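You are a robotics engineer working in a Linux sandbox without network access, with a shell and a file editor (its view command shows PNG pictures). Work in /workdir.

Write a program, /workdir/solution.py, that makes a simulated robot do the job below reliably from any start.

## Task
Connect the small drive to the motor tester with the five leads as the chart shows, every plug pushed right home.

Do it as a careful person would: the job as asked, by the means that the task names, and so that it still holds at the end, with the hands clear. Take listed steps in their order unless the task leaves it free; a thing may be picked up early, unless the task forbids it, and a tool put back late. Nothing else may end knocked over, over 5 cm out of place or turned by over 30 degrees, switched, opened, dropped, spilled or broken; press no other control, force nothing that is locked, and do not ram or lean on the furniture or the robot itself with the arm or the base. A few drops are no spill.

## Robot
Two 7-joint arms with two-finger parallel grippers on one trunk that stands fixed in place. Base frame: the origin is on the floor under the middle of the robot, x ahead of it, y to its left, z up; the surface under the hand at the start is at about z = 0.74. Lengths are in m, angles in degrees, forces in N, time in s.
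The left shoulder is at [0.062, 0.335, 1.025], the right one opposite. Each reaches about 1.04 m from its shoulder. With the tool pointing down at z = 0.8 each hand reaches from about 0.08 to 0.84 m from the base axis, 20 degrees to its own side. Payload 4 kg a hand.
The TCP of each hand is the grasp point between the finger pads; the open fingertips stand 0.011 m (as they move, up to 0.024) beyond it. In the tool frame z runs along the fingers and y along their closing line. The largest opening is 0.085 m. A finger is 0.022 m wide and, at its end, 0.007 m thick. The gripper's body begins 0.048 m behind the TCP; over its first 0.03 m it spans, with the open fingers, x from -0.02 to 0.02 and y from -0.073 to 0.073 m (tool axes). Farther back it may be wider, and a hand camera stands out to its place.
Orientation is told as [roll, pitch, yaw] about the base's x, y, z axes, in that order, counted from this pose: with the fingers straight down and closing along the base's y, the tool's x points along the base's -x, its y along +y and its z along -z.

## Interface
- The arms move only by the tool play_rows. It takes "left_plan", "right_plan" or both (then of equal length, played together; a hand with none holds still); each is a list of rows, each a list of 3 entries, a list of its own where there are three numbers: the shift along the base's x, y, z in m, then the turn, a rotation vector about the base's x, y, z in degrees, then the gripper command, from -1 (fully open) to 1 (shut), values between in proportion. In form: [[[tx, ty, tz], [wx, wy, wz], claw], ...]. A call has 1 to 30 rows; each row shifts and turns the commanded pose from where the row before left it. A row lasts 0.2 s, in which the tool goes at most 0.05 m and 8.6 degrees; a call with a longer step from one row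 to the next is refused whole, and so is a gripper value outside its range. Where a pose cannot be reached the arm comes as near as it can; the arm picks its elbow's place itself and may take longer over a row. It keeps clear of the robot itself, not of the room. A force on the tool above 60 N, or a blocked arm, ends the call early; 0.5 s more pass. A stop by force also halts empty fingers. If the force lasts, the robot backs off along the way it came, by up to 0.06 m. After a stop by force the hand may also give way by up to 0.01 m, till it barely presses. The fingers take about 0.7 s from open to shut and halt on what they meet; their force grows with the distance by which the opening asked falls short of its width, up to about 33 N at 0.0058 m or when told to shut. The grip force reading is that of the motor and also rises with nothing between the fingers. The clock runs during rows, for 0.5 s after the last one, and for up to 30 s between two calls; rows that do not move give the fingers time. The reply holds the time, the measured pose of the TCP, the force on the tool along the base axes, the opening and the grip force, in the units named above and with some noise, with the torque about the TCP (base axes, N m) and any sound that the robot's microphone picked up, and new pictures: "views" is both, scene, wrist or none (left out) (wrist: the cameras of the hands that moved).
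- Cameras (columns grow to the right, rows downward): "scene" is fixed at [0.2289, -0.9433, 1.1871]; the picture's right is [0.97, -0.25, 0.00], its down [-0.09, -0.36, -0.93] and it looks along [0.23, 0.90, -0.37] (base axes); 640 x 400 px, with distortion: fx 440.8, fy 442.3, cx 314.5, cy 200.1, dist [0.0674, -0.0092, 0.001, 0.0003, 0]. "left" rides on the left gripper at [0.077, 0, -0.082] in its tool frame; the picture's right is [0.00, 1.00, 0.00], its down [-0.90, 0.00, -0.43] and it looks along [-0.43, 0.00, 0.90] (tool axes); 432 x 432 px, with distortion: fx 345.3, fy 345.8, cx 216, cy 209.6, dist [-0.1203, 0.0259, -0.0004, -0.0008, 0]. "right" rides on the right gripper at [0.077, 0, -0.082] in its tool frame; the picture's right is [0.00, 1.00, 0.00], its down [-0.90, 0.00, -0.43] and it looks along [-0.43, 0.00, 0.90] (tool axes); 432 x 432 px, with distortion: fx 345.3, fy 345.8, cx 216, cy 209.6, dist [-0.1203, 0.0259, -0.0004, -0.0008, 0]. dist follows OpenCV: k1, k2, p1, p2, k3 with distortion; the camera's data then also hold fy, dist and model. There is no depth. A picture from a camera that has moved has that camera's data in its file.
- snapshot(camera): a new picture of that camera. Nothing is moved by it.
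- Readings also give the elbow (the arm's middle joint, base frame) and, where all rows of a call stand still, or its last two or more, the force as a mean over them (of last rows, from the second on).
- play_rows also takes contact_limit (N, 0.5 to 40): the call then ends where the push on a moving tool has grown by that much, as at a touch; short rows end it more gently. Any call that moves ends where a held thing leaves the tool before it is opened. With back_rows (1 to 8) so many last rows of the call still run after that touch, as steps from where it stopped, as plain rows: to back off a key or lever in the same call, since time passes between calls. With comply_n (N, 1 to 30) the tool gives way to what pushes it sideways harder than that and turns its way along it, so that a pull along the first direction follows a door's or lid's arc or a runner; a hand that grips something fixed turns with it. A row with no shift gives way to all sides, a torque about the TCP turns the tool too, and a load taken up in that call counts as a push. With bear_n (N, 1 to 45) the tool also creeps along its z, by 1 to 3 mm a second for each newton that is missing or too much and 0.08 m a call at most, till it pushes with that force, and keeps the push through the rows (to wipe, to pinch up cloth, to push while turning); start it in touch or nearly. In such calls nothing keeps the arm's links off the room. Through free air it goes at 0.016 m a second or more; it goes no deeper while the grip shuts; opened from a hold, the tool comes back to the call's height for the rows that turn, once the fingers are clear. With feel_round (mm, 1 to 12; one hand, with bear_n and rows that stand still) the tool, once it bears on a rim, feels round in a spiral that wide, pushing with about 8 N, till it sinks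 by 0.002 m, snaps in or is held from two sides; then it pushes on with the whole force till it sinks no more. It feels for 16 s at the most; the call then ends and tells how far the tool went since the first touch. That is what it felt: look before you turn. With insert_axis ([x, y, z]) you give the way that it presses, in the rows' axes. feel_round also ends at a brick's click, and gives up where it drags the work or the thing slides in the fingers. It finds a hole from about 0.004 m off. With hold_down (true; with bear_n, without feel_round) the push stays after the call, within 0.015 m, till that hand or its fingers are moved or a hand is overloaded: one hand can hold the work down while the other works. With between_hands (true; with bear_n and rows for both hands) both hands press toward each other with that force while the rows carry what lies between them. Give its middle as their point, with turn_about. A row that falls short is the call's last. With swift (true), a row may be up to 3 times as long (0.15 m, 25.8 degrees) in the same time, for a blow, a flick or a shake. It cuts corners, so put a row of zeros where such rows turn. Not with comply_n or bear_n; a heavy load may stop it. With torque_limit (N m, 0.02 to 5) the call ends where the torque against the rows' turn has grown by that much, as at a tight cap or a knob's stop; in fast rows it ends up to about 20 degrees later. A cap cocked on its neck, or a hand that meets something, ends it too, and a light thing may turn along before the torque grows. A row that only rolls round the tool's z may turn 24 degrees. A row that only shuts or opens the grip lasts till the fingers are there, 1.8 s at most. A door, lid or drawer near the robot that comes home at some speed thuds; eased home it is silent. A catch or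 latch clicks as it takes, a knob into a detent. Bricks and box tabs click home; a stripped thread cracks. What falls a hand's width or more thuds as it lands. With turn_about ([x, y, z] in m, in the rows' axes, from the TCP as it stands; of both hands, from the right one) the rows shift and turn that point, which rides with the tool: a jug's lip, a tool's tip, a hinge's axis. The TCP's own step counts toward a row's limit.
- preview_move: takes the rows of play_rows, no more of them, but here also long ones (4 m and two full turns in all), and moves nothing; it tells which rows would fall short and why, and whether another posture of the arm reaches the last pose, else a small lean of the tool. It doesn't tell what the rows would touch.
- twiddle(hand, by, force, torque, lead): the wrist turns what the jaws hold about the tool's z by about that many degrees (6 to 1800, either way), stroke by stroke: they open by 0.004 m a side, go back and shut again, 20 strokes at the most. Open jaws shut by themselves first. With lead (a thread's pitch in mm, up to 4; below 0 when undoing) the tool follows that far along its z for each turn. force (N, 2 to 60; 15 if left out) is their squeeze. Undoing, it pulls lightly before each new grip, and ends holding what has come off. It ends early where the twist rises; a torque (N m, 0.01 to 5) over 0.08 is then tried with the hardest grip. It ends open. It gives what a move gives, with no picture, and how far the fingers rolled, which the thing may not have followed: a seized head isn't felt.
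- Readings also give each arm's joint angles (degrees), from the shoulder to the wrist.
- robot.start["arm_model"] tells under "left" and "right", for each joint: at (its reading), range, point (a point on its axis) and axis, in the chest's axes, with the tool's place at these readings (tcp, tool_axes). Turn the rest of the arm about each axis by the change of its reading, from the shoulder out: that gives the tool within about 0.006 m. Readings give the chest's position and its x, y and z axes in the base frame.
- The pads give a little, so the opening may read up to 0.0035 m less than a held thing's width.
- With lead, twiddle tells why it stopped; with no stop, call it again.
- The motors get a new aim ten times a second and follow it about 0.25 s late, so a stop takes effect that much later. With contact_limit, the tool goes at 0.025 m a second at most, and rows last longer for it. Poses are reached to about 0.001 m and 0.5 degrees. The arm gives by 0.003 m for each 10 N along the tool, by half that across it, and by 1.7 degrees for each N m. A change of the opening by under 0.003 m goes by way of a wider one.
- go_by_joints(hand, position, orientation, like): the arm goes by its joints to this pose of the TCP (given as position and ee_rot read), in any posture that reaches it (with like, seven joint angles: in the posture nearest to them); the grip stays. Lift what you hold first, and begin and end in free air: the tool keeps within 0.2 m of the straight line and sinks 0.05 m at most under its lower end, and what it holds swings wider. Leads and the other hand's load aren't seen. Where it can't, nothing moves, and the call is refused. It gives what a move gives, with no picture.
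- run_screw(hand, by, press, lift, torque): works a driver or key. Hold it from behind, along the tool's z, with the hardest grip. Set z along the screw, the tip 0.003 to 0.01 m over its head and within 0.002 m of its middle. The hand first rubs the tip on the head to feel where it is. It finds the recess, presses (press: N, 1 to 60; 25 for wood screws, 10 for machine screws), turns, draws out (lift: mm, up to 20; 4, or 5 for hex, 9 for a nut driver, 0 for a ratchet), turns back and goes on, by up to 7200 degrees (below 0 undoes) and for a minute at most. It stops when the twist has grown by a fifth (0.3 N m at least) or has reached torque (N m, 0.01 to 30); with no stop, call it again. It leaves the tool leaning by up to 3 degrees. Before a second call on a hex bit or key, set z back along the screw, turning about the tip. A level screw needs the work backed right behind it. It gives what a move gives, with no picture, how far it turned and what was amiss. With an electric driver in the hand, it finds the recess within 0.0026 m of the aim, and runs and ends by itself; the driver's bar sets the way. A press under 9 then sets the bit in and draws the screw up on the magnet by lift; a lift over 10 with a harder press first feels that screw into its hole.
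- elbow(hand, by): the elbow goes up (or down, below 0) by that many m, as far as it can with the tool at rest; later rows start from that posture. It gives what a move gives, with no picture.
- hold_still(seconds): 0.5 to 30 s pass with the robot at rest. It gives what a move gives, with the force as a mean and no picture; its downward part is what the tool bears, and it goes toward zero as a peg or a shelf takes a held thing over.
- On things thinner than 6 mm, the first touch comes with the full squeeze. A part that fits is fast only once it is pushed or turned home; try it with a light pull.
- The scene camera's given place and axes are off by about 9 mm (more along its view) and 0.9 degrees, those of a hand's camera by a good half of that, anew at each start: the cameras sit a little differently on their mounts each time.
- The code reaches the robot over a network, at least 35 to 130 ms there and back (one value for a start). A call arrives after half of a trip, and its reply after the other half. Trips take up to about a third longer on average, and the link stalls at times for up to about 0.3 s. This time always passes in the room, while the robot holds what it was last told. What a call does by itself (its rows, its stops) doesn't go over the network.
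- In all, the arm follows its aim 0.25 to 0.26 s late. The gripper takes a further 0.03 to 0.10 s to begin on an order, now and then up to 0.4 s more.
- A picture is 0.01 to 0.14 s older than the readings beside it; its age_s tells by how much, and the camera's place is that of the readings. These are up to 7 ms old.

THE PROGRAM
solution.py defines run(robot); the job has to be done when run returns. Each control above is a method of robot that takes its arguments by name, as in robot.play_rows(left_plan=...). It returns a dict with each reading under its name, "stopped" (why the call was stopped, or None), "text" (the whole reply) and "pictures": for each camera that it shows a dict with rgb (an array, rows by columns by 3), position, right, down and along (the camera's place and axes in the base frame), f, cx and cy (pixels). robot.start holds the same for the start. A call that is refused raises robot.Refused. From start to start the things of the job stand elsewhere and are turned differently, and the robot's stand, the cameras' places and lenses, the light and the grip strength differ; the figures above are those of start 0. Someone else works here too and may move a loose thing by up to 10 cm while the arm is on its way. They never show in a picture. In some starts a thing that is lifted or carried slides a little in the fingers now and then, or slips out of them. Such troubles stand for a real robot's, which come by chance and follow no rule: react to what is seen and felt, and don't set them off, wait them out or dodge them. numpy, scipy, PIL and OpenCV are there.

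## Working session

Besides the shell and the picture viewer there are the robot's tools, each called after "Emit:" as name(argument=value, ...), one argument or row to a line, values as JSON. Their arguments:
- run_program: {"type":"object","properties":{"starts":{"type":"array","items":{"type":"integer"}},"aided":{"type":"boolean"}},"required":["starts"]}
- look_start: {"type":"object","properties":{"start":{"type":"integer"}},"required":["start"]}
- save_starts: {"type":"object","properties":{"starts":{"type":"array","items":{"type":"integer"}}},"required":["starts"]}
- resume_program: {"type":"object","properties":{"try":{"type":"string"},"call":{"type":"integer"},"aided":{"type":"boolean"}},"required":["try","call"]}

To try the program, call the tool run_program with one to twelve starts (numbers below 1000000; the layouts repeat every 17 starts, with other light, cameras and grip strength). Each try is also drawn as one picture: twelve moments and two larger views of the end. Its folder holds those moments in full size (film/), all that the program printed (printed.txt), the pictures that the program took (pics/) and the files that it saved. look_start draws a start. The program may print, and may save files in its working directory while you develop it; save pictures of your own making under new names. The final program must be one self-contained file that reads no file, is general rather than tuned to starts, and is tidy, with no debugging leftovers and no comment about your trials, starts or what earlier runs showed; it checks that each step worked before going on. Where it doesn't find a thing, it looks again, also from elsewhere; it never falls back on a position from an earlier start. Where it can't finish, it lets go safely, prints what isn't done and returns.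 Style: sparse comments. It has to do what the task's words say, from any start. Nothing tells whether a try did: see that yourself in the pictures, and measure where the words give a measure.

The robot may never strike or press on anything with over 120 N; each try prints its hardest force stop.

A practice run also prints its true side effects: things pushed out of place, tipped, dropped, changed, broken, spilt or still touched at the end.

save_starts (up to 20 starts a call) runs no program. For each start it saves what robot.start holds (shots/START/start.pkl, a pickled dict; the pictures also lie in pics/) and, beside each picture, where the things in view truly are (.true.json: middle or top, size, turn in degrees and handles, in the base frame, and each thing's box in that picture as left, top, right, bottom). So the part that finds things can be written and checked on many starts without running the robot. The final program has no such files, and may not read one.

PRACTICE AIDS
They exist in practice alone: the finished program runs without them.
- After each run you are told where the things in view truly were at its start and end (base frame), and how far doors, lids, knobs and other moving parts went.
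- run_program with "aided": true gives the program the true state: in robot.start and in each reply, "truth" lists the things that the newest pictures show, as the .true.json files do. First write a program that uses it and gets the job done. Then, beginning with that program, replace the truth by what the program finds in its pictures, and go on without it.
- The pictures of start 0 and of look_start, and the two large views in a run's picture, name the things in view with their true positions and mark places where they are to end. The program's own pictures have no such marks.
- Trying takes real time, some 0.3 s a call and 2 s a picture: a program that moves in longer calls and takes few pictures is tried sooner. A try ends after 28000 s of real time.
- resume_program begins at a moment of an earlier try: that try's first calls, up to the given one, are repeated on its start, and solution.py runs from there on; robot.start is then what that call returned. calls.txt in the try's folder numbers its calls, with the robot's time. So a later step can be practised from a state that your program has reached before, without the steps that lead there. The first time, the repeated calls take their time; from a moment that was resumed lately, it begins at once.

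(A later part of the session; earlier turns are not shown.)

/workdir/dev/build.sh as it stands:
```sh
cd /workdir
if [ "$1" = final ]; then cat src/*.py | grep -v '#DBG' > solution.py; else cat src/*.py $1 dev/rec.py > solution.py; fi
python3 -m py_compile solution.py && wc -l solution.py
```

```bash
cd /workdir && sh dev/build.sh final && awk 'length>100' solution.py; sed -n 1,700p solution.py | head -c 29000
```

```text
1427 solution.py
"""Wire the drive to the motor tester with the five leads, as the chart shows.

Lengths are in m and angles in degrees. A hand's frame has x ahead, y to the
left and z up when its fingers point down; a plug's x runs towards its tip.
"""
import itertools
from collections import Counter, namedtuple
from functools import cache

import cv2
import numpy as np
from scipy.ndimage import median_filter
from scipy.optimize import least_squares
from scipy.spatial.transform import Rotation

UP = np.array([0.0, 0.0, 1.0])
BENCH_Z = 0.74

FINGERTIP = 0.0245
FULL_OPENING = 0.085
WRIST_GIVE = 0.0004
CAMERA = np.array([-0.077, 0.0, 0.082])
CAMERA_TILT = 25.6

SOCKET_PITCH = 0.045
SOCKET_HEIGHT = 0.057
SOCKET_RADIUS = 0.0107

PLUG_RADIUS = 0.0075
PLUG_FACE = 0.017
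PLUG_TAIL = 0.029
CABLE = 0.005
LEAD_LENGTH = 0.5
GRIP_BACK = 0.004
TIPPING_GRIP = 0.012
TIPPING_ROLL = 57
TRAVEL_HEIGHT = 0.14
CLEAR_HEIGHT = 0.3
PATIENCE = 24

# Log ratios red/green and blue/green, against a neutral surface.
HUES = {"red": (1.1, -0.06), "yellow": (0.2, -0.85), "green": (-0.9, -0.4), "blue": (-0.76, 0.5)}
COLOURS = [*HUES, "white"]
BOXES = ["tester", "drive"]


class Stuck(Exception):
    """The job cannot go on."""


def turn(roll=0.0, pitch=0.0, yaw=0.0):
    return Rotation.from_euler("xyz", [roll, pitch, yaw], degrees=True).as_matrix()


def heading(yaw):
    yaw = np.radians(yaw)
    return np.stack([np.cos(yaw), np.sin(yaw), np.zeros_like(yaw)], -1)


def wrap(angle):
    return (angle + 180) % 360 - 180


def norm(vectors):
    return np.linalg.norm(vectors, axis=-1)


def within(points, others, distance):
    offsets = np.reshape(points, (-1, 1, 3)) - np.reshape(others, (-1, 3))
    return np.any(norm(offsets) < distance)


def lattice(xs, ys, zs):
    return np.stack(np.meshgrid(xs, ys, zs, indexing="ij"), -1).squeeze()


def span(half, step):
    count = round(half / step)
    return np.arange(-count, count + 1) * step


def look_up(image, pixels):
    """Bilinear samples of an image at pixels of any shape; 0 outside it."""
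    flat = pixels.reshape(-1, 2).astype(np.float32)
    rows = np.pad(flat, ((0, -len(flat) % 1024), (0, 0))).reshape(-1, 1024, 2)
    values = cv2.remap(image, rows, None, cv2.INTER_LINEAR)
    values = values.reshape(-1, *image.shape[2:])[:len(flat)]
    return values.reshape(pixels.shape[:-1] + image.shape[2:])


class View:
    """A hand camera's picture, corrected for how the camera sits on its mount."""

    def __init__(self, picture, mount, tint=0.0):
        axes = Rotation.from_matrix(np.transpose([picture[k] for k in ("right", "down", "along")]))
        self.picture, self.tint = picture, tint
        self.rgb = np.ascontiguousarray(picture["rgb"])
        self.eye = picture["position"] + axes.apply(mount[:3])
        self.axes = (axes * Rotation.from_rotvec(mount[3:])).as_matrix()

    def grey(self):
        return cv2.cvtColor(self.rgb, cv2.COLOR_RGB2GRAY).astype(np.float32)

    def tones(self):
        """Per pixel: the two log colour ratios and the log brightness."""
        red, green, blue = np.moveaxis(np.log(self.rgb + np.float32(8)), -1, 0)
        return (np.dstack([red - green, blue - green, green]) - self.tint).astype(np.float32)

    def project(self, points):
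        lens = self.picture
        k1, k2, p1, p2, k3 = lens["dist"]
        local = (points - self.eye) @ self.axes
        depth = np.maximum(local[..., 2], 1e-3)
        x, y = np.clip(local[..., 0] / depth, -3, 3), np.clip(local[..., 1] / depth, -3, 3)
        r2 = x * x + y * y
        gain = 1 + r2 * (k1 + r2 * (k2 + r2 * k3))
        u = x * gain + 2 * p1 * x * y + p2 * (r2 + 2 * x * x)
        v = y * gain + 2 * p2 * x * y + p1 * (r2 + 2 * y * y)
        return np.stack([u * lens["f"] + lens["cx"], v * lens["fy"] + lens["cy"]], -1)

    def contains(self, pixels):
        """Whether the pixels lie in the picture and clear of the open fingers."""
        lens = self.picture
        rays = (pixels - [lens["cx"], lens["cy"]]) / lens["f"]
        fingers = (rays[..., 1] > 0.09) & (np.abs(rays[..., 0]) > 0.3 + 0.2 * rays[..., 1])
        return ((pixels > 1) & (pixels < np.array(self.rgb.shape[1::-1]) - 2)).all(-1) & ~fingers


class Arm:
    """One arm. Its poses are (position, pitch, yaw) of the TCP."""

    ELBOW_OUT = np.array([-25, 25, -65, 88, 22, 85, 140])

    def __init__(self, robot, name):
        self.robot, self.name = robot, name
        self.side = 1 if name == "left" else -1
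        self.reply = robot.start
        self.yaw = self.read("ee_rot")[2]
        self.opening = FULL_OPENING
        self.mount = np.zeros(6)
        self.tint = 0.0
        model = robot.start["arm_model"][name]
        _, shoulder, _, elbow, _, wrist, _ = np.array(model["point"])
        self.shoulder = robot.start["chest position"] + shoulder
        self.hand_length = norm(model["tcp"] - wrist)
        upper, fore = norm(elbow - shoulder), norm(wrist - elbow)
        bends = np.radians([model["range"][3][1] - 1, 20])
        self.reach = np.sqrt(upper ** 2 + fore ** 2 + 2 * upper * fore * np.cos(bends))

    def read(self, key):
        return np.array(self.reply[f"{self.name}_{key}"], float)

    @property
    def position(self):
        return self.read("position")

    @property
    def frame(self):
        return turn(*self.read("ee_rot"))

    def wrist(self, position, pitch, yaw, roll=0.0):
        return position + self.hand_length * turn(roll, pitch, yaw)[:, 2]

    def reaches(self, *pose, roll=0.0):
        """Whether the elbow allows this pose; a hand that leans aside needs it more bent."""
        distance = norm(self.wrist(*pose, roll) - self.shoulder)
        return self.reach[0] < distance < self.reach[1] - 0.0003 * abs(roll)

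    def wound(self, yaw, position):
        """The same heading, counted the way round that the wrist can turn there."""
        x, y, _ = position - self.shoulder
        middle = np.degrees(np.arctan2(y, x)) + self.side * 155
        return middle + wrap(yaw - middle)

    def play(self, steps, opening=None, rest=0, look=False, **options):
        if opening is not None:
            self.opening = opening
        claw = 1 - 2 * self.opening / FULL_OPENING
        steps = steps + [(np.zeros(3), np.zeros(3))] * (rest or 2 * look)
        rows = [[shift.tolist(), spin.tolist(), claw] for shift, spin in steps]
        while rows:
            plan, rows = rows[:30], rows[30:]
            if look and not rows:
                options["views"] = "wrist"
            self.reply = self.robot.play_rows(**{f"{self.name}_plan": plan}, **options)
            if self.reply["stopped"] or "out of reach" in self.reply["text"]:
                break
        self.yaw += wrap(self.read("ee_rot")[2] - self.yaw)
        return not rows and not self.reply["stopped"]

    def move(self, *poses, roll=0.0, step=0.04, **options):
        """Go through the poses in straight lines; tell whether the last was reached."""
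        position, angles = self.position, np.append(self.read("ee_rot")[:2], self.yaw)
        steps = []
        for goal, pitch, yaw in poses:
            change = np.array([roll, pitch, yaw]) - angles
            count = int(max(norm(goal - position) / step, np.abs(change).sum() / 8.4)) + 1
            frames = Rotation.from_euler(
                "xyz", np.linspace(angles, angles + change, count + 1), degrees=True)
            spins = (frames[1:] * frames[:-1].inv()).as_rotvec(degrees=True)
            steps += [((goal - position) / count, spin) for spin in spins]
            position, angles = goal, angles + change
        self.yaw = (self.yaw + angles[2]) / 2
        done = self.play(steps, **options)
        askew = np.abs(wrap(self.read("ee_rot") - angles)).max()
        return done and norm(self.position - position) < 0.008 and askew < 3

    def shift(self, by, step=0.02, **options):
        count = int(norm(by) / step) + 1
        return self.play([(by / count, np.zeros(3))] * count, **options)

    def grip(self, opening, **options):
        self.play([], opening, rest=2, **options)
        return self.read("width")

    def view(self):
        pictures = self.reply.get("pictures") or {}
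        if self.name not in pictures:
            pictures = self.robot.snapshot(camera=self.name)["pictures"]
        self.reply = {**self.reply, "pictures": {}}
        return View(pictures[self.name], self.mount, self.tint)

    def look_at(self, target, distance, pitch, yaw, above=0.0):
        """Take a picture with the target so many degrees from its middle towards the fingers."""
        ray = turn(0, -CAMERA_TILT - above, 0) @ -UP
        position = target - turn(0, pitch, yaw) @ (CAMERA + distance * ray)
        self.move((position, pitch, yaw), opening=FULL_OPENING, rest=4, look=True)
        return self.view()

    def relax(self):
        """Bring the elbow up and out again where the posture has drifted."""
        if np.abs(self.read("joint angles") - self.ELBOW_OUT)[:5].max() < 50:
            return
        try:
            self.reply = self.robot.go_by_joints(
                hand=self.name, position=self.position.tolist(),
                orientation=self.read("ee_rot").tolist(), like=self.ELBOW_OUT.tolist())
        except self.robot.Refused:
            pass


class Panel:
    """A box's front with its row of five sockets; its x points into the box."""

    def __init__(self, centre, yaw):
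        self.centre, self.yaw = centre, yaw
        self.frame = turn(yaw=yaw)
        self.sockets = self.at(lattice(0, SOCKET_PITCH * np.arange(2, -3, -1), 0))
        self.glyphs = []

    def at(self, local):
        return self.centre + np.asarray(local) @ self.frame.T

    def local(self, points):
        return (points - self.centre) @ self.frame


def upright_ring(count):
    return heading(np.arange(count) * 360 / count)[:, [2, 0, 1]]


def disc_contrast(view, centres, frame):
    """How well a dark upright disc on a light ground fits at each centre."""
    grey, contrast = view.grey(), 1.0
    for spoke in upright_ring(8) @ frame.T:
        inner = look_up(grey, view.project(centres + 0.7 * SOCKET_RADIUS * spoke))
        outer = look_up(grey, view.project(centres + 1.3 * SOCKET_RADIUS * spoke))
        contrast = np.minimum(contrast, (outer - inner) / (outer + 10))
    return np.maximum(contrast, 0)


def find_panels(view):
    """Rows of five sockets in a view from above, as (score, panel)."""
    found, step = [], 0.002
    for height in BENCH_Z + SOCKET_HEIGHT + np.array([0, -0.015, 0.015]):
        centres = lattice(np.arange(0.3, 0.9, step), view.eye[1] + span(0.4, step), height)
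        contrast = cv2.dilate(disc_contrast(view, centres, np.eye(3)), np.ones((1, 3)))
        for yaw in span(21, 1.5):
            offsets = np.outer(range(-2, 3), heading(yaw + 90)[:2]) * SOCKET_PITCH / step
            discs = [np.roll(contrast, offset, (0, 1)) for offset in offsets.round().astype(int)]
            score = np.min(discs, 0) + np.mean(discs, 0)
            score[np.min(discs, 0) < 0.1] = 0
            best = np.unravel_index(score.argmax(), score.shape)
            if score[best] > 0.45:
                found.append((score[best], Panel(centres[best], yaw)))
    return found


def measure_socket(view, panel, index):
    """The pixel of a socket's middle, or None where it is not seen whole."""
    window = lattice(0, span(0.02, 0.0005), span(0.02, 0.0005)) @ panel.frame.T
    centres = panel.sockets[index] + window
    contrast = cv2.GaussianBlur(disc_contrast(view, centres, panel.frame), (0, 0), 2)
    if contrast.max() < 0.15:
        return None
    centre = centres.reshape(-1, 3)[contrast.argmax()]
    spokes = upright_ring(48)
    radii = SOCKET_RADIUS + span(0.0025, 0.0001)
    for _ in range(3):
        points = centre + (spokes @ panel.frame.T)[:, None] * radii[:, None]
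        profiles = look_up(view.grey(), view.project(points))
        dark, light = np.median(profiles[:, :8]), profiles[:, -5:].mean(1, keepdims=True)
        edge = radii[-1 - (profiles < (dark + light) / 2)[:, ::-1].argmax(1)]
        terms = np.column_stack([spokes[:, 1:], np.ones(len(spokes))])
        circle = np.linalg.lstsq(terms, edge, rcond=None)[0]
        centre = centre + panel.frame[:, 1:] @ circle[:2]
    if np.std(terms @ circle - edge) > 0.0004 or abs(circle[2] - SOCKET_RADIUS) > 0.001:
        return None
    return view.project(centre)


def adjust(panel, mount, sightings):
    """The panel's pose and the camera's mounting error that best explain the sightings."""
    scale = np.repeat([0.004, 0.008], 3)

    def errors(x):
        sockets = Panel(x[6:9], x[9]).sockets
        misses = [(View(picture, x[:6]).project(sockets[list(seen)]) - list(seen.values())).ravel()
                  for picture, seen in sightings]
        return np.concatenate(misses + [0.2 * x[:6] / scale])

    fit = least_squares(errors, np.r_[mount, panel.centre, panel.yaw], loss="soft_l1",
                        f_scale=0.5, x_scale=np.r_[scale, scale[:3], 1])
    return Panel(fit.x[6:9], fit.x[9]), fit.x[:6], np.std(fit.fun[:-6])


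def panel_tint(panel, views):
    """The camera's colour cast, from the bare metal between the sockets."""
    bare = panel.at(lattice(0, SOCKET_PITCH * (np.arange(4) - 1.5), span(0.008, 0.002)))
    return np.median([look_up(view.tones(), view.project(bare)) for view in views], (0, 1, 2))


def calibrate(arm, panel):
    """Look at a panel from several sides to fix both it and the hand's camera."""
    outlooks = [(0.28, -15, 5, 0), (0.24, -20, 45, 0), (0.24, -36, 0, -8), (0.24, -18, -18, 0),
                (0.24, 5, 20, 10), (0.22, -5, 0, 7), (0.27, -30, 25, 0), (0.26, -10, -10, 5)]
    sightings, views = [], []
    for count, (distance, pitch, yaw, above) in enumerate(outlooks, 1):
        view = arm.look_at(panel.centre, distance, pitch, panel.yaw + arm.side * yaw, above)
        if not sightings:
            near = [item for item in find_panels(view) if within(item[1].centre, panel.centre, 0.1)]
            _, panel = max(near, key=lambda item: item[0], default=(0, panel))
        seen = {i: pixel for i in range(5) if (pixel := measure_socket(view, panel, i)) is not None}
        if len(seen) < 3:
            continue
        sightings.append((view.picture, seen))
        panel, arm.mount, error = adjust(panel, arm.mount, sightings)
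        if count >= 6 and len(sightings) >= 5 and error < 0.6:
            views = [View(picture, arm.mount) for picture, _ in sightings]
            arm.tint = panel_tint(panel, views)
            panel.glyphs = panel_glyphs(panel, views)
            return panel
    raise Stuck(f"the {arm.name} row of sockets could not be measured")


def hue_share(tones, colour, ground=0.0):
    """How far each pixel is on the way from the ground's colour (0) to a lead's (1)."""
    hue, ratios = np.float32(HUES[colour]) - ground, tones[..., :2] - ground
    along, across = ratios @ hue, np.abs(ratios @ np.float32([hue[1], -hue[0]]))
    return np.where(across < 0.5 * along, along / (hue @ hue), 0)


def glyph(patch):
    """A label's lettering at a standard size, and its log aspect ratio."""
    paper = cv2.morphologyEx(cv2.GaussianBlur(patch, (0, 0), 2), cv2.MORPH_CLOSE, np.ones((41, 41)))
    ink = np.maximum(1 - (patch + 1) / (paper + 1), 0)
    ink /= max(ink.max(), 0.1)
    bold = cv2.GaussianBlur(ink, (0, 0), 3.5)
    _, parts = cv2.connectedComponents(np.uint8(bold > 0.3 * bold.max()))
    rim = np.concatenate([parts[:, 0], parts[:, -1]])
    middle = len(patch) // 2
    strong = parts[middle][bold[middle] > 0.6 * bold.max()]
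    places = np.argwhere(np.isin(parts, np.setdiff1d(strong, rim)) & (ink > 0.45))[:, ::-1]
    if len(places) < 30:
        return None
    low, high = np.percentile(places, [1, 99], axis=0)
    grid = lattice(span(0.6, 0.04), span(0.6, 0.04), 0)[..., :2]
    shape = look_up(ink, (low + high) / 2 + grid * (high - low))
    shape = cv2.GaussianBlur(shape, (0, 0), 1.2) - cv2.GaussianBlur(shape, (0, 0), 5)
    return shape.ravel() / np.linalg.norm(shape), np.log(np.divide(*(high - low + 1)))


def likeness(label, glyphs):
    """How well the best of these pictures of a label matches another."""
    return max([label[0] @ shape - 0.5 * abs(label[1] - aspect) for shape, aspect in glyphs] + [0])


def panel_glyphs(panel, views):
    """The label over each socket, from the views that face it best."""
    views = sorted(views, key=lambda v: panel.local(v.eye)[0] / norm(panel.local(v.eye)))[:3]
    window = lattice(0, -span(0.026, 0.0004), 0.026 - span(0.014, 0.0004)).swapaxes(0, 1)
    labels = [socket + window @ panel.frame.T for socket in panel.sockets]
    patches = [[look_up(view.grey(), view.project(label)) for view in views] for label in labels]
    return [list(filter(None, map(glyph, each))) for each in patches]


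def chart_bar(view, colour):
    """The left and right end of a colour's bar on the chart, in pixels."""
    share = hue_share(view.tones(), colour)
    for least in (0.45, 0.35, 0.25):
        _, parts, stats, _ = cv2.connectedComponentsWithStats(np.uint8(share > least))
        for part in 1 + np.argsort(-stats[1:, cv2.CC_STAT_AREA])[:4]:
            places = np.argwhere(parts == part)[:, ::-1]
            if len(places) < 300 or not view.contains(places).all():
                continue
            spread, axes = np.linalg.eigh(np.cov(places.T))
            width, length = np.sqrt(12 * spread)
            if 8 * width < length < 25 * width and len(places) > 0.9 * width * length:
                half = axes[:, 1] * np.sign(axes[0, 1]) * length / 2
                return places.mean(0) + half, places.mean(0) - half
    return None


def read_chart(view, panels):
    """For each panel, the socket that each colour belongs in; None if it is not clear."""
    bars = [chart_bar(view, colour) for colour in HUES]
    if any(bar is None for bar in bars):
        return None
    bars = np.float32(bars)
    corners = bars[[bars[:, 0, 1].argmax(), bars[:, 0, 1].argmin()]].reshape(4, 2)
    to_pixels = cv2.getPerspectiveTransform(np.float32([[0, 0], [1, 0], [0, 1], [1, 1]]), corners)
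    rows = cv2.perspectiveTransform(bars, np.linalg.inv(to_pixels))[..., 1].mean(1)
    pitch, wiring = np.median(np.diff(np.sort(rows))), []
    for panel, column in zip(panels, (-0.275, 1.275)):
        labels = []
        for row in rows:
            window = lattice(column + span(0.2, 0.0025), row + pitch * (span(0.4, 0.011) - 0.07), 0)
            pixels = cv2.perspectiveTransform(window[..., :2].swapaxes(0, 1), to_pixels)
            labels.append(glyph(look_up(view.grey(), pixels)))
        if None in labels:
            return None
        fit = np.array([[likeness(label, glyphs) for glyphs in panel.glyphs] for label in labels])
        orders = sorted(itertools.permutations(range(5)), key=lambda o: -fit[range(4), o[:4]].sum())
        best, second = (fit[range(4), order[:4]] for order in orders[:2])
        if best.min() < 0.5 or best.sum() - second.sum() < 0.15:
            return None
        wiring.append(dict(zip(COLOURS, orders[0])))
    return wiring


class Plug(namedtuple("Plug", "colour centre pitch yaw")):
    """A plug, placed by the middle of its body."""

    SPINE = lattice(np.arange(-0.024, 0.04, 0.012), 0, 0)
    TOP = lattice(span(0.016, 0.001), span(0.005, 0.001), 0)
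    NOSE = lattice(PLUG_FACE + np.arange(-2, 17) / 1000, span(0.008, 0.001), 0)
    FLANKS = lattice(span(0.012, 0.001) - GRIP_BACK, np.r_[-19:-8, 9:20] / 1000, 0)
    JAWS = lattice(span(0.015, 0.001) - GRIP_BACK, np.r_[-10:-4, 5:11] / 1000, 0)

    @property
    def frame(self):
        return turn(0, self.pitch, self.yaw)

    @property
    def pin(self):
        return 0.013 if self.colour == "white" else 0.018

    @property
    def width(self):
        return 0.017 if self.colour == "white" else 0.015

    def at(self, local):
        return self.centre + np.asarray(local) @ self.frame.T

    def local(self, points):
        return (points - self.centre) @ self.frame

    def is_gripped(self, opening):
        return -0.0015 < opening - self.width < 0.0018

    def is_on_edge(self, opening):
        return self.colour == "white" and 0.0135 < opening < 0.0161

    def hems_in(self, other):
        """Whether it lies where a finger has to go to take the other plug."""
        along = np.arange(-PLUG_TAIL, PLUG_FACE + self.pin, 0.002)
        radius = np.where(np.abs(along) < PLUG_FACE, self.width / 2, 0.003)
        x, y, _ = other.local(self.at(lattice(along, 0, 0))).T
        return np.any((np.abs(x + GRIP_BACK) < 0.013) & (np.abs(y) < 0.018 + radius))

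    def parts(self):
        """The corners of its pin, body, strain relief and first bit of cable."""
        def turned(*profile_mm):
            return np.vstack([upright_ring(20) * r + [x, 0, 0] for x, r in profile_mm]) / 1000

        def flat(half_mm, *profile_mm):
            return np.array([[x, y, z] for x, z in profile_mm for y in (-half_mm, half_mm)]) / 1000

        tail = [turned((-29, 3.3), (-17, 4.9)), turned((-40, 3.5), (-29, 3.5))]
        if self.colour == "white":
            return [flat(5.8, (17, 3), (29.6, 3), (17, -3)),
                    flat(8.2, (-16.5, 6.7), (16.6, 6.7), (-16.5, -6.9))] + tail
        return [turned((17, 2.7), (34.2, 2.7), (34.8, 2.2)),
                turned((-17, 6.9), (-16.6, 7.4), (16.7, 7.4), (17.1, 7))] + tail


def outline(plug, view, with_pin=True):
    """Points of a plug on its outline in a view, their outward normals, and which are the pin's."""
    hulls, found = [], []
    for part in plug.parts():
        pixels = np.float32(view.project(plug.at(part)))
        order = cv2.convexHull(pixels, returnPoints=False).ravel()
        hulls.append(np.column_stack([part, pixels])[np.r_[order, order[0]]])
    for index in range(0 if with_pin else 1, 3):
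        hull = hulls[index]
        lengths = np.r_[0, norm(np.diff(hull[:, 3:], axis=0)).cumsum()]
        stops = np.linspace(0, lengths[-1], (30, 60, 24)[index], endpoint=False) + 0.5
        for stop, edge in zip(stops, np.searchsorted(lengths, stops).clip(1, len(hull) - 1)):
            step = (hull[edge] - hull[edge - 1]) / (lengths[edge] - lengths[edge - 1])
            place = hull[edge] + step * (stop - lengths[edge])
            if all(cv2.pointPolygonTest(np.float32(other[:, 3:]), place[3:].tolist(), True) < -0.7
                   for other in hulls[not with_pin:] if other is not hull):
                found.append((place[:3], [step[4], -step[3]], index == 0))
    return [np.array(column) for column in zip(*found)]


def standing_out(view, colour):
    """A mix of the colour channels in which this colour is bright."""
    mixes = {"red": (1, -1, 0), "yellow": (0.7, 0.3, -1), "green": (-0.8, 1.4, -0.6),
             "blue": (-1, 0, 1), "white": (1.6, 0, -0.8)}
    rgb = view.rgb / np.exp([view.tint[0], 0, view.tint[1]])
    return np.float32(np.maximum(rgb @ mixes[colour], 0) / np.percentile(rgb, 70))


def fit_plug(plug, views, spread, with_pin=True):
    """Lay a plug's outline on its edges in the views; also tell the share of it that fits.

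    The spread gives how far it may be off along its own axes, in pitch and in yaw.
    """
    rng, spread = np.random.default_rng(0), np.array(spread)
    metal = "white" if plug.colour == "white" else "yellow"
    images = [np.dstack([standing_out(v, plug.colour), standing_out(v, metal)]) for v in views]
    mean, scatter, fitted = np.zeros(5), np.eye(5), plug
    for reach in (4, 4, 3, 3, 2, 2, 1.5, 1.5, 1.2, 1.2, 1.2, 1.2):
        trials = np.vstack([mean, rng.multivariate_normal(mean, scatter, 500)])
        changes = trials * spread
        angles = changes[:, 3:] + [plug.pitch, plug.yaw]
        frames = Rotation.from_euler("yz", angles, degrees=True).as_matrix()
        steps = []
        for view, image in zip(views, images):
            points, normals, on_pin = outline(fitted, view, with_pin)
            pixels = view.project(plug.at(changes[:, None, :3]) + points @ frames.swapaxes(1, 2))
            smooth = cv2.GaussianBlur(image, (0, 0), reach / 2)
            inner, outer = (look_up(smooth, pixels + way * reach * normals) for way in (-1, 1))
            steps.append(np.where(on_pin, (inner - outer)[..., 1], (inner - outer)[..., 0]))
        steps = np.hstack(steps)
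        scores = np.log1p(np.maximum(steps, 0) / 0.08).mean(1) - 0.004 * (trials ** 2).sum(1)
        best = trials[np.argsort(-scores)[:30]]
        scatter = (best - mean).T @ (best - mean) / len(best) + 1e-5 * np.eye(5)
        mean = best[:12].mean(0)
        change = mean * spread
        fitted = Plug(plug.colour, plug.at(change[:3]), *(change[3:] + [plug.pitch, plug.yaw]))
    return fitted, np.mean(steps[0] > 0.07)


class Bench:
    """The leads as seen from above, in cells of a millimetre."""

    CELL = 0.001
    CLEAR = 1.2

    def __init__(self, views, middle, depth, width, is_open):
        points = lattice(middle[0] + span(depth / 2, self.CELL),
                         middle[1] + span(width / 2, self.CELL), middle[2])
        self.points = points
        self.leads = np.zeros((len(COLOURS), *points.shape[:2]), np.float32)
        nearest = np.where(is_open(points, overhang=0.014), np.inf, 0)
        for view in views:
            pixels, distance = view.project(points), norm(points - view.eye)
            seen = view.contains(pixels) & (nearest > 0)
            if seen.any():
                taken = seen & (distance < nearest)
                self.leads[:, taken] = self.classify(look_up(view.tones(), pixels), seen)[:, taken]
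                nearest[taken] = distance[taken]
        self.hidden = (nearest == 0) | (nearest == np.inf)
        # Past the bench's edge a pale floor would count as white.
        self.lead("white")[~is_open(points)] = 0

    @staticmethod
    def classify(tones, seen):
        """Each lead's share of each cell."""
        usual = np.median(tones[seen][::7], 0)
        tones[~seen] = usual
        shares = []
        for colour in HUES:
            share = hue_share(tones, colour, usual[:2])
            core = share[cv2.erode(share, np.ones((3, 3))) > 0.33]
            strength = np.clip(np.median(core), 0.45, 0.85) if len(core) > 200 else 0.85
            shares.append((share / strength - 0.42) / 0.35)
        coloured = cv2.dilate(np.max(shares, 0), np.ones((5, 5))) > 0.2
        light = np.where(coloured, 0, (tones - usual) @ [0.8, -0.4, 1])
        ground = (cv2.medianBlur(np.uint8(np.clip(128 + 100 * light, 0, 255)), 55) - 128.0) / 100
        neutral = norm(tones[..., :2]) < 0.17
        shares.append(((light - ground) / 0.2 - 0.75) * (neutral & ~coloured))
        return np.clip(shares, 0, 1)

    def under(self, layer, points):
        cells = (points - self.points[0, 0])[..., 1::-1] / self.CELL
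        return look_up(np.asarray(layer, np.float32), cells)

    def lead(self, colour):
        return self.leads[COLOURS.index(colour)]

    def find_plugs(self, colour):
        """Plugs of a colour as (score, plug); a faint one counts less where the lead runs on."""
        lead, found = self.lead(colour), []
        ahead = heading(span(50, 2))[:, None] * np.arange(0.04, 0.1, 0.002)[:, None]
        thickness = cv2.GaussianBlur(lead, (0, 0), 6) - cv2.GaussianBlur(lead, (0, 0), 16)
        for _ in range(8):
            cell = np.unravel_index(thickness.argmax(), thickness.shape)
            if thickness[cell] < 0.28:
                break
            score, plug = self.match(colour, self.points[cell], span(0.012, 0.003), span(180, 8))
            score, plug = self.match(colour, plug.centre, span(0.003, 0.001), plug.yaw + span(8, 2))
            cv2.circle(thickness, (int(cell[1]), int(cell[0])), 18, 0, -1)
            doubtful = score < self.CLEAR and self.taken(lead, plug.at(ahead)) > 0.01
            found.append((score - 0.4 * doubtful, plug))
        found.sort(key=lambda item: -item[0])
        return [(score, plug) for i, (score, plug) in enumerate(found)
                if all(norm(plug.centre - other.centre) > 0.03 for _, other in found[:i])]

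    def find_again(self, plug):
        """The best (score, plug) where a plug lay before; there, half of it in view will do."""
        score, plug = self.match(plug.colour, plug.centre, span(0.015, 0.003),
                                 plug.yaw + span(16, 4))
        hidden = self.taken(self.others(plug.colour), plug.at(plug.TOP))
        return min(2 * score + 0.7 * hidden, self.CLEAR), plug

    def match(self, colour, centre, offsets, yaws):
        """The best fit of a plug's shape: a thick body, bare flanks and a cable at one end."""
        def cover(xs, ys):
            local = lattice(xs, ys, 0) * self.CELL
            points = centres[:, None, None, None] + np.einsum("kij,xyj->kxyi", frames, local)
            return self.under(self.lead(colour), points)

        centres = (centre + lattice(offsets, offsets, 0)).reshape(-1, 3)
        frames = np.array([turn(yaw=yaw) for yaw in yaws])
        length, fan = span(15, 3), span(10, 2)
     
```

```bash
cd /workdir && cat src/e_place.py | grep -v '#DBG'
```

```text
def hand_outline(opening):
    """Points on the surface of the fingers, the gripper's body and its camera."""
    half = opening / 2
    levels = [-FINGERTIP, 0.0, 0.014, 0.027, 0.048, 0.07, 0.078, 0.12]
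    widths = [half + 0.007, half + 0.014, half + 0.016, half + 0.033, 0.058, 0.069, 0.069, 0.06]
    depths = [0.011, 0.011, 0.014, 0.02, 0.02, 0.02, 0.038, 0.038]
    heights = np.arange(-FINGERTIP, 0.12, 0.008)
    sizes = [np.interp(heights, levels, depths), np.interp(heights, levels, widths), heights]
    body = lattice([-1, 1], span(1, 0.5), 1).reshape(-1, 1, 3) * np.transpose(sizes)
    camera = CAMERA + lattice(*[[-0.028, 0.028]] * 3)
    return np.vstack([body.reshape(-1, 3), camera.reshape(-1, 3)])


def other_end(key):
    return key[0], 1 - key[1]


class Workplace:
    """What is known of the bench, the two boxes and the plugs that sit in them.

    A plug's key is (colour, end). End 0 goes to the left box by the left arm, end 1 to the
    right box by the right arm.
    """

    KEYS = list(itertools.product(COLOURS, (0, 1)))

    def __init__(self, robot):
        self.arms = [Arm(robot, "left"), Arm(robot, "right")]
        self.panels, self.wiring, self.edge = [], None, None
        self.seated = set()

    @property
    def origin(self):
        """The point of the bench midway between the two panels."""
        return (self.panels[0].centre + self.panels[1].centre) / 2 - SOCKET_HEIGHT * UP

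    def above(self, point, height):
        return np.append(point[:2], self.origin[2] + height)

    def unseated(self):
        return [key for key in self.KEYS if key not in self.seated]

    def socket(self, colour, end):
        return self.panels[end].sockets[self.wiring[end][colour]]

    def in_socket(self, key, gap):
        panel = self.panels[key[1]]
        centre = self.socket(*key) - (PLUG_FACE + gap) * panel.frame[:, 0]
        return Plug(key[0], centre, 0.0, panel.yaw)

    def gap(self, key, views):
        """How far a plug is seen to stand out of its socket; infinite if it is not there."""
        for gap, droop in [(0, 0.7), (0.011, 3)]:
            plug, share = fit_plug(self.in_socket(key, gap), views,
                                   (0.004, 0.0007, 0.0007, droop, 1), with_pin=False)
            if share > 0.75:
                return -self.in_socket(key, 0).local(plug.centre)[0]
        return np.inf

    def will_cover(self, colour, end, plug):
        """How much this half of a connected lead will lie on a plug: 1 across it, 2 along it."""
        axis = self.panels[0].frame[:, 0]
        sockets = np.array([self.socket(colour, end), self.socket(colour, 1 - end)])
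        near, far = sockets - (PLUG_FACE + PLUG_TAIL) * axis
        depth = np.sqrt(max(0.192 * LEAD_LENGTH ** 2 - norm(near - far) ** 2 / 4, 0))
        ellipse = heading(np.arange(0.0, 91, 3)) @ [(near - far) / 2, -depth * axis, UP]
        loop = plug.local((near + far) / 2 + ellipse)[:, :2]
        course = np.gradient(loop, axis=0)[norm(loop).argmin()]
        return np.exp(-(norm(loop).min() / 0.035) ** 2) * (1 + (course[0] / norm(course)) ** 2)

    def clash(self, key, plug, loose):
        """How surely this plug or one ahead of it gets covered, whichever goes in first."""
        return max((min(self.will_cover(*key, rival), self.will_cover(*other, plug))
                    for other, rival in loose.items()
                    if rival.colour != plug.colour and plug.local(rival.centre)[0] > 0), default=0)

    def is_open(self, points, margin=0.004, overhang=0.0):
        """Whether the points lie on the free part of the bench."""
        free = self.panels[0].local(points)[..., 0] > margin - self.edge - overhang
        for panel in self.panels:
            x, y, _ = np.moveaxis(panel.local(points), -1, 0)
            free &= (x < 0.003 - margin) | ((np.abs(y) > 0.155 + margin) & (x < 0.12))
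        return free

    def clearance(self, position, pitch, yaw, opening, seated=None, roll=0.0):
        """The gap between a hand and the boxes with the plugs that sit in them."""
        hand, gap = position + hand_outline(opening) @ turn(roll, pitch, yaw).T, np.inf
        for end, panel in enumerate(self.panels):
            blocks = [([0, -0.127, -0.1], [0.3, 0.127, 0.047]),
                      ([0, -0.147, -0.1], [0.3, 0.147, -0.043])]
            for colour in COLOURS:
                if (colour, end) in (self.seated if seated is None else seated):
                    socket = panel.local(self.socket(colour, end))
                    blocks.append((socket - [0.052, 0.009, 0.008], socket + [0, 0.009, 0.008]))
            local, (low, high) = panel.local(hand)[:, None], np.swapaxes(blocks, 0, 1)
            gap = min(gap, norm(local - np.clip(local, low, high)).min())
        return gap

    def grasp_pose(self, plug, lowest=0.0):
        """The hand's pose round a plug, with the fingertips no lower than so far over the bench."""
        pitch = max(plug.pitch - np.clip(plug.pitch, 0, 15), -30)
        frame = turn(0, pitch, plug.yaw)
        tips = plug.at([-GRIP_BACK, 0, 0]) - 0.007 * frame[:, 2]
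        tips[2] = max(tips[2], self.origin[2] + lowest + 0.011 * abs(frame[2, 0]))
        return tips + FINGERTIP * frame[:, 2], pitch, plug.yaw

    def can_grasp(self, plug, end, seated=None, margin=0.004):
        position, pitch, yaw = self.grasp_pose(plug)
        inward = position - (margin - 0.004) * heading(0.0)
        return (self.arms[end].reaches(inward, pitch, yaw)
                and self.clearance(position, pitch, yaw, plug.width + 0.006, seated) > margin)

    def tipping_poses(self, arm, plug, roll, others):
        """Where a hand leaning aside can rest a plug on its corner, and where it backs out to."""
        side, spines = np.sign(roll), [other.at(other.SPINE) for other in others]
        for back, swing in itertools.product((0.08, 0.02), sorted(span(105, 15), key=abs)):
            yaw = plug.yaw + swing
            corner = self.above(plug.at([-back, 0, 0]) + 0.08 * heading(yaw), 0)
            lever = turn(roll, 0, yaw) @ [-GRIP_BACK, side * PLUG_RADIUS, FINGERTIP + TIPPING_GRIP]
            aside = heading(yaw - side * 90)
            poses = [(corner + lever + by * aside, 0, yaw) for by in (0, 0.02)]
            crowded = within(np.linspace(corner, corner + 0.13 * aside, 10), spines, 0.035)
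            if not crowded and self.is_open(corner + 0.04 * heading(yaw), 0.04) and all(
                    0.25 < arm.wrist(*pose, roll)[0] < self.origin[0]
                    and arm.reaches(*pose, roll=part * roll)
                    and self.clearance(*pose, 0.02, roll=part * roll) > 0.015
                    for pose in poses for part in (0, 0.5, 1)):
                return poses
        return None

    def press_pose(self, arm, point):
        """A pose in which the shut fingertips rest on the cable at this point, if there is one."""
        stances = [(0, 0, 0), (-8, 0, 0), (-10, 0, 0.004), (-10, 0, 0.008), (10, 0, 0),
                   (16, 0, 0.003), (22, 0, 0.005), (0, 45, 0), (0, 90, 0)]
        for pitch, swing, back in stances:
            yaw = self.panels[0].yaw + arm.side * swing
            lever = turn(0, pitch, yaw) @ [-back, 0, FINGERTIP]
            pose = self.above(point, CABLE) + lever, pitch, yaw
            if arm.reaches(*pose) and self.clearance(*pose, 0) > 0.003:
                return pose
        return None


class Tow:
    """Plans how to pull a plug into the open, with the shut fingers pressed on its cable."""

    def __init__(self, place, bench, key, loose):
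        self.place, self.bench, self.plug, self.end = place, bench, loose[key], key[1]
        self.key, self.loose, self.path = key, loose, bench.trace(self.plug)
        self.others = bench.others(self.plug.colour)
        self.busy = cv2.GaussianBlur(self.others, (0, 0), 12)
        connected = sum(bench.lead(c) * ({(c, 0), (c, 1)} <= place.seated) for c in COLOURS)
        self.connected = cv2.dilate(connected, np.ones((15, 15)))
        self.neighbours = [plug.at(plug.SPINE) for other, plug in loose.items() if other != key]
        self.overhung = [place.above(place.socket(*other), PLUG_RADIUS) - [x, 0, 0]
                         for other in place.seated for x in (0.05, 0.08, 0.11)]

    def plan(self, tries):
        """The best pose to press in and the shift from there; more varied after more tries."""
        rng, options = np.random.default_rng(tries), []
        for index in range(3, len(self.path), 2):
            pose = self.place.press_pose(self.place.arms[self.end], self.path[index])
            if pose is None or within(self.path[index], self.neighbours, 0.022):
                continue
            base = self.press_cost(index, pose[2]) + 0.4 * tries * rng.random()
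            for way, length in itertools.product(span(180, 15)[1:], (0.04, 0.07, 0.1, 0.13, 0.16)):
                shift = length * heading(way)
                result = self.towed(index, shift)
                if self.is_possible(index, pose, shift, result):
                    cost = base + self.pull_cost(index, shift, result) + 0.2 * tries * rng.random()
                    options.append((cost, pose, shift))
            if len(options) > 700:
                break
        return min(options, key=lambda option: option[0])[1:] if options else None

    def towed(self, index, shift):
        """Where the plug comes to lie: it goes with the fingers, but lags if it is far off."""
        before = self.plug.centre - self.path[index]
        after = before - np.interp(norm(before), [0.07, 0.2], [0, 0.8]) * shift
        after *= norm(before) / max(norm(before), norm(after))
        swing = np.degrees(np.arctan2(np.cross(before, after)[2], before @ after))
        return Plug(self.plug.colour, self.path[index] + shift + after, 0.0, self.plug.yaw + swing)

    def is_possible(self, index, pose, shift, result):
        place, (position, pitch, yaw) = self.place, pose
        goal, partner = self.path[index] + shift, other_end(self.key)
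        taut = norm(goal - place.socket(*partner)) > LEAD_LENGTH - 0.005 * index
        return (norm(result.centre - self.plug.centre) >= 0.02
                and not (taut and partner in place.seated)
                and place.is_open(np.array([goal, result.centre]), 0.04).all()
                and place.arms[self.end].reaches(position + shift, pitch, yaw)
                and all(place.clearance(position + part * shift, pitch, yaw, 0) >= 0.003
                        for part in (0.15, 0.4, 0.7, 1)))

    def press_cost(self, index, yaw):
        sole = lattice(span(0.013, 0.001), span(0.009, 0.001), 0) @ turn(yaw=yaw).T
        own, others = (self.bench.under(layer, self.path[index] + sole).mean()
                       for layer in (self.bench.lead(self.plug.colour), self.others))
        return 0.05 * index + 8 * others + 2 * (own < 0.08)

    def pull_cost(self, index, shift, result):
        track = np.linspace(self.path[index], self.path[index] + shift, 30)
        swept = np.vstack([track, np.linspace(self.plug.centre, result.centre, 15)])
        return (norm(shift) * (8 + 150 * self.bench.under(self.busy, swept).mean())
                + 2 * within(track, self.neighbours, 0.025)
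                + 3 * within(track, self.overhung, 0.04)
                + 4 * np.maximum.accumulate(self.bench.under(self.connected, track)).mean()
                + self.place_cost(result))

    def place_cost(self, plug):
        place, zones = self.place, (plug.TOP, plug.FLANKS)
        return (3 * self.bench.under(self.busy, plug.centre)
                + 3 * sum(self.bench.taken(self.connected, plug.at(zone)) for zone in zones)
                + sum(within(plug.at(plug.SPINE), self.neighbours, gap) for gap in (0.02, 0.035))
                + 2 * place.clash(self.key, plug, self.loose)
                + 5 * (not place.can_grasp(plug, self.end, margin=0.014))
                + 0.5 * (not place.can_grasp(plug, self.end, margin=0.03))
                + 0.3 * (not place.can_grasp(plug, self.end, place.KEYS, margin=0.01))
                + 0.5 * (not place.is_open(plug.centre, 0.07)))
```

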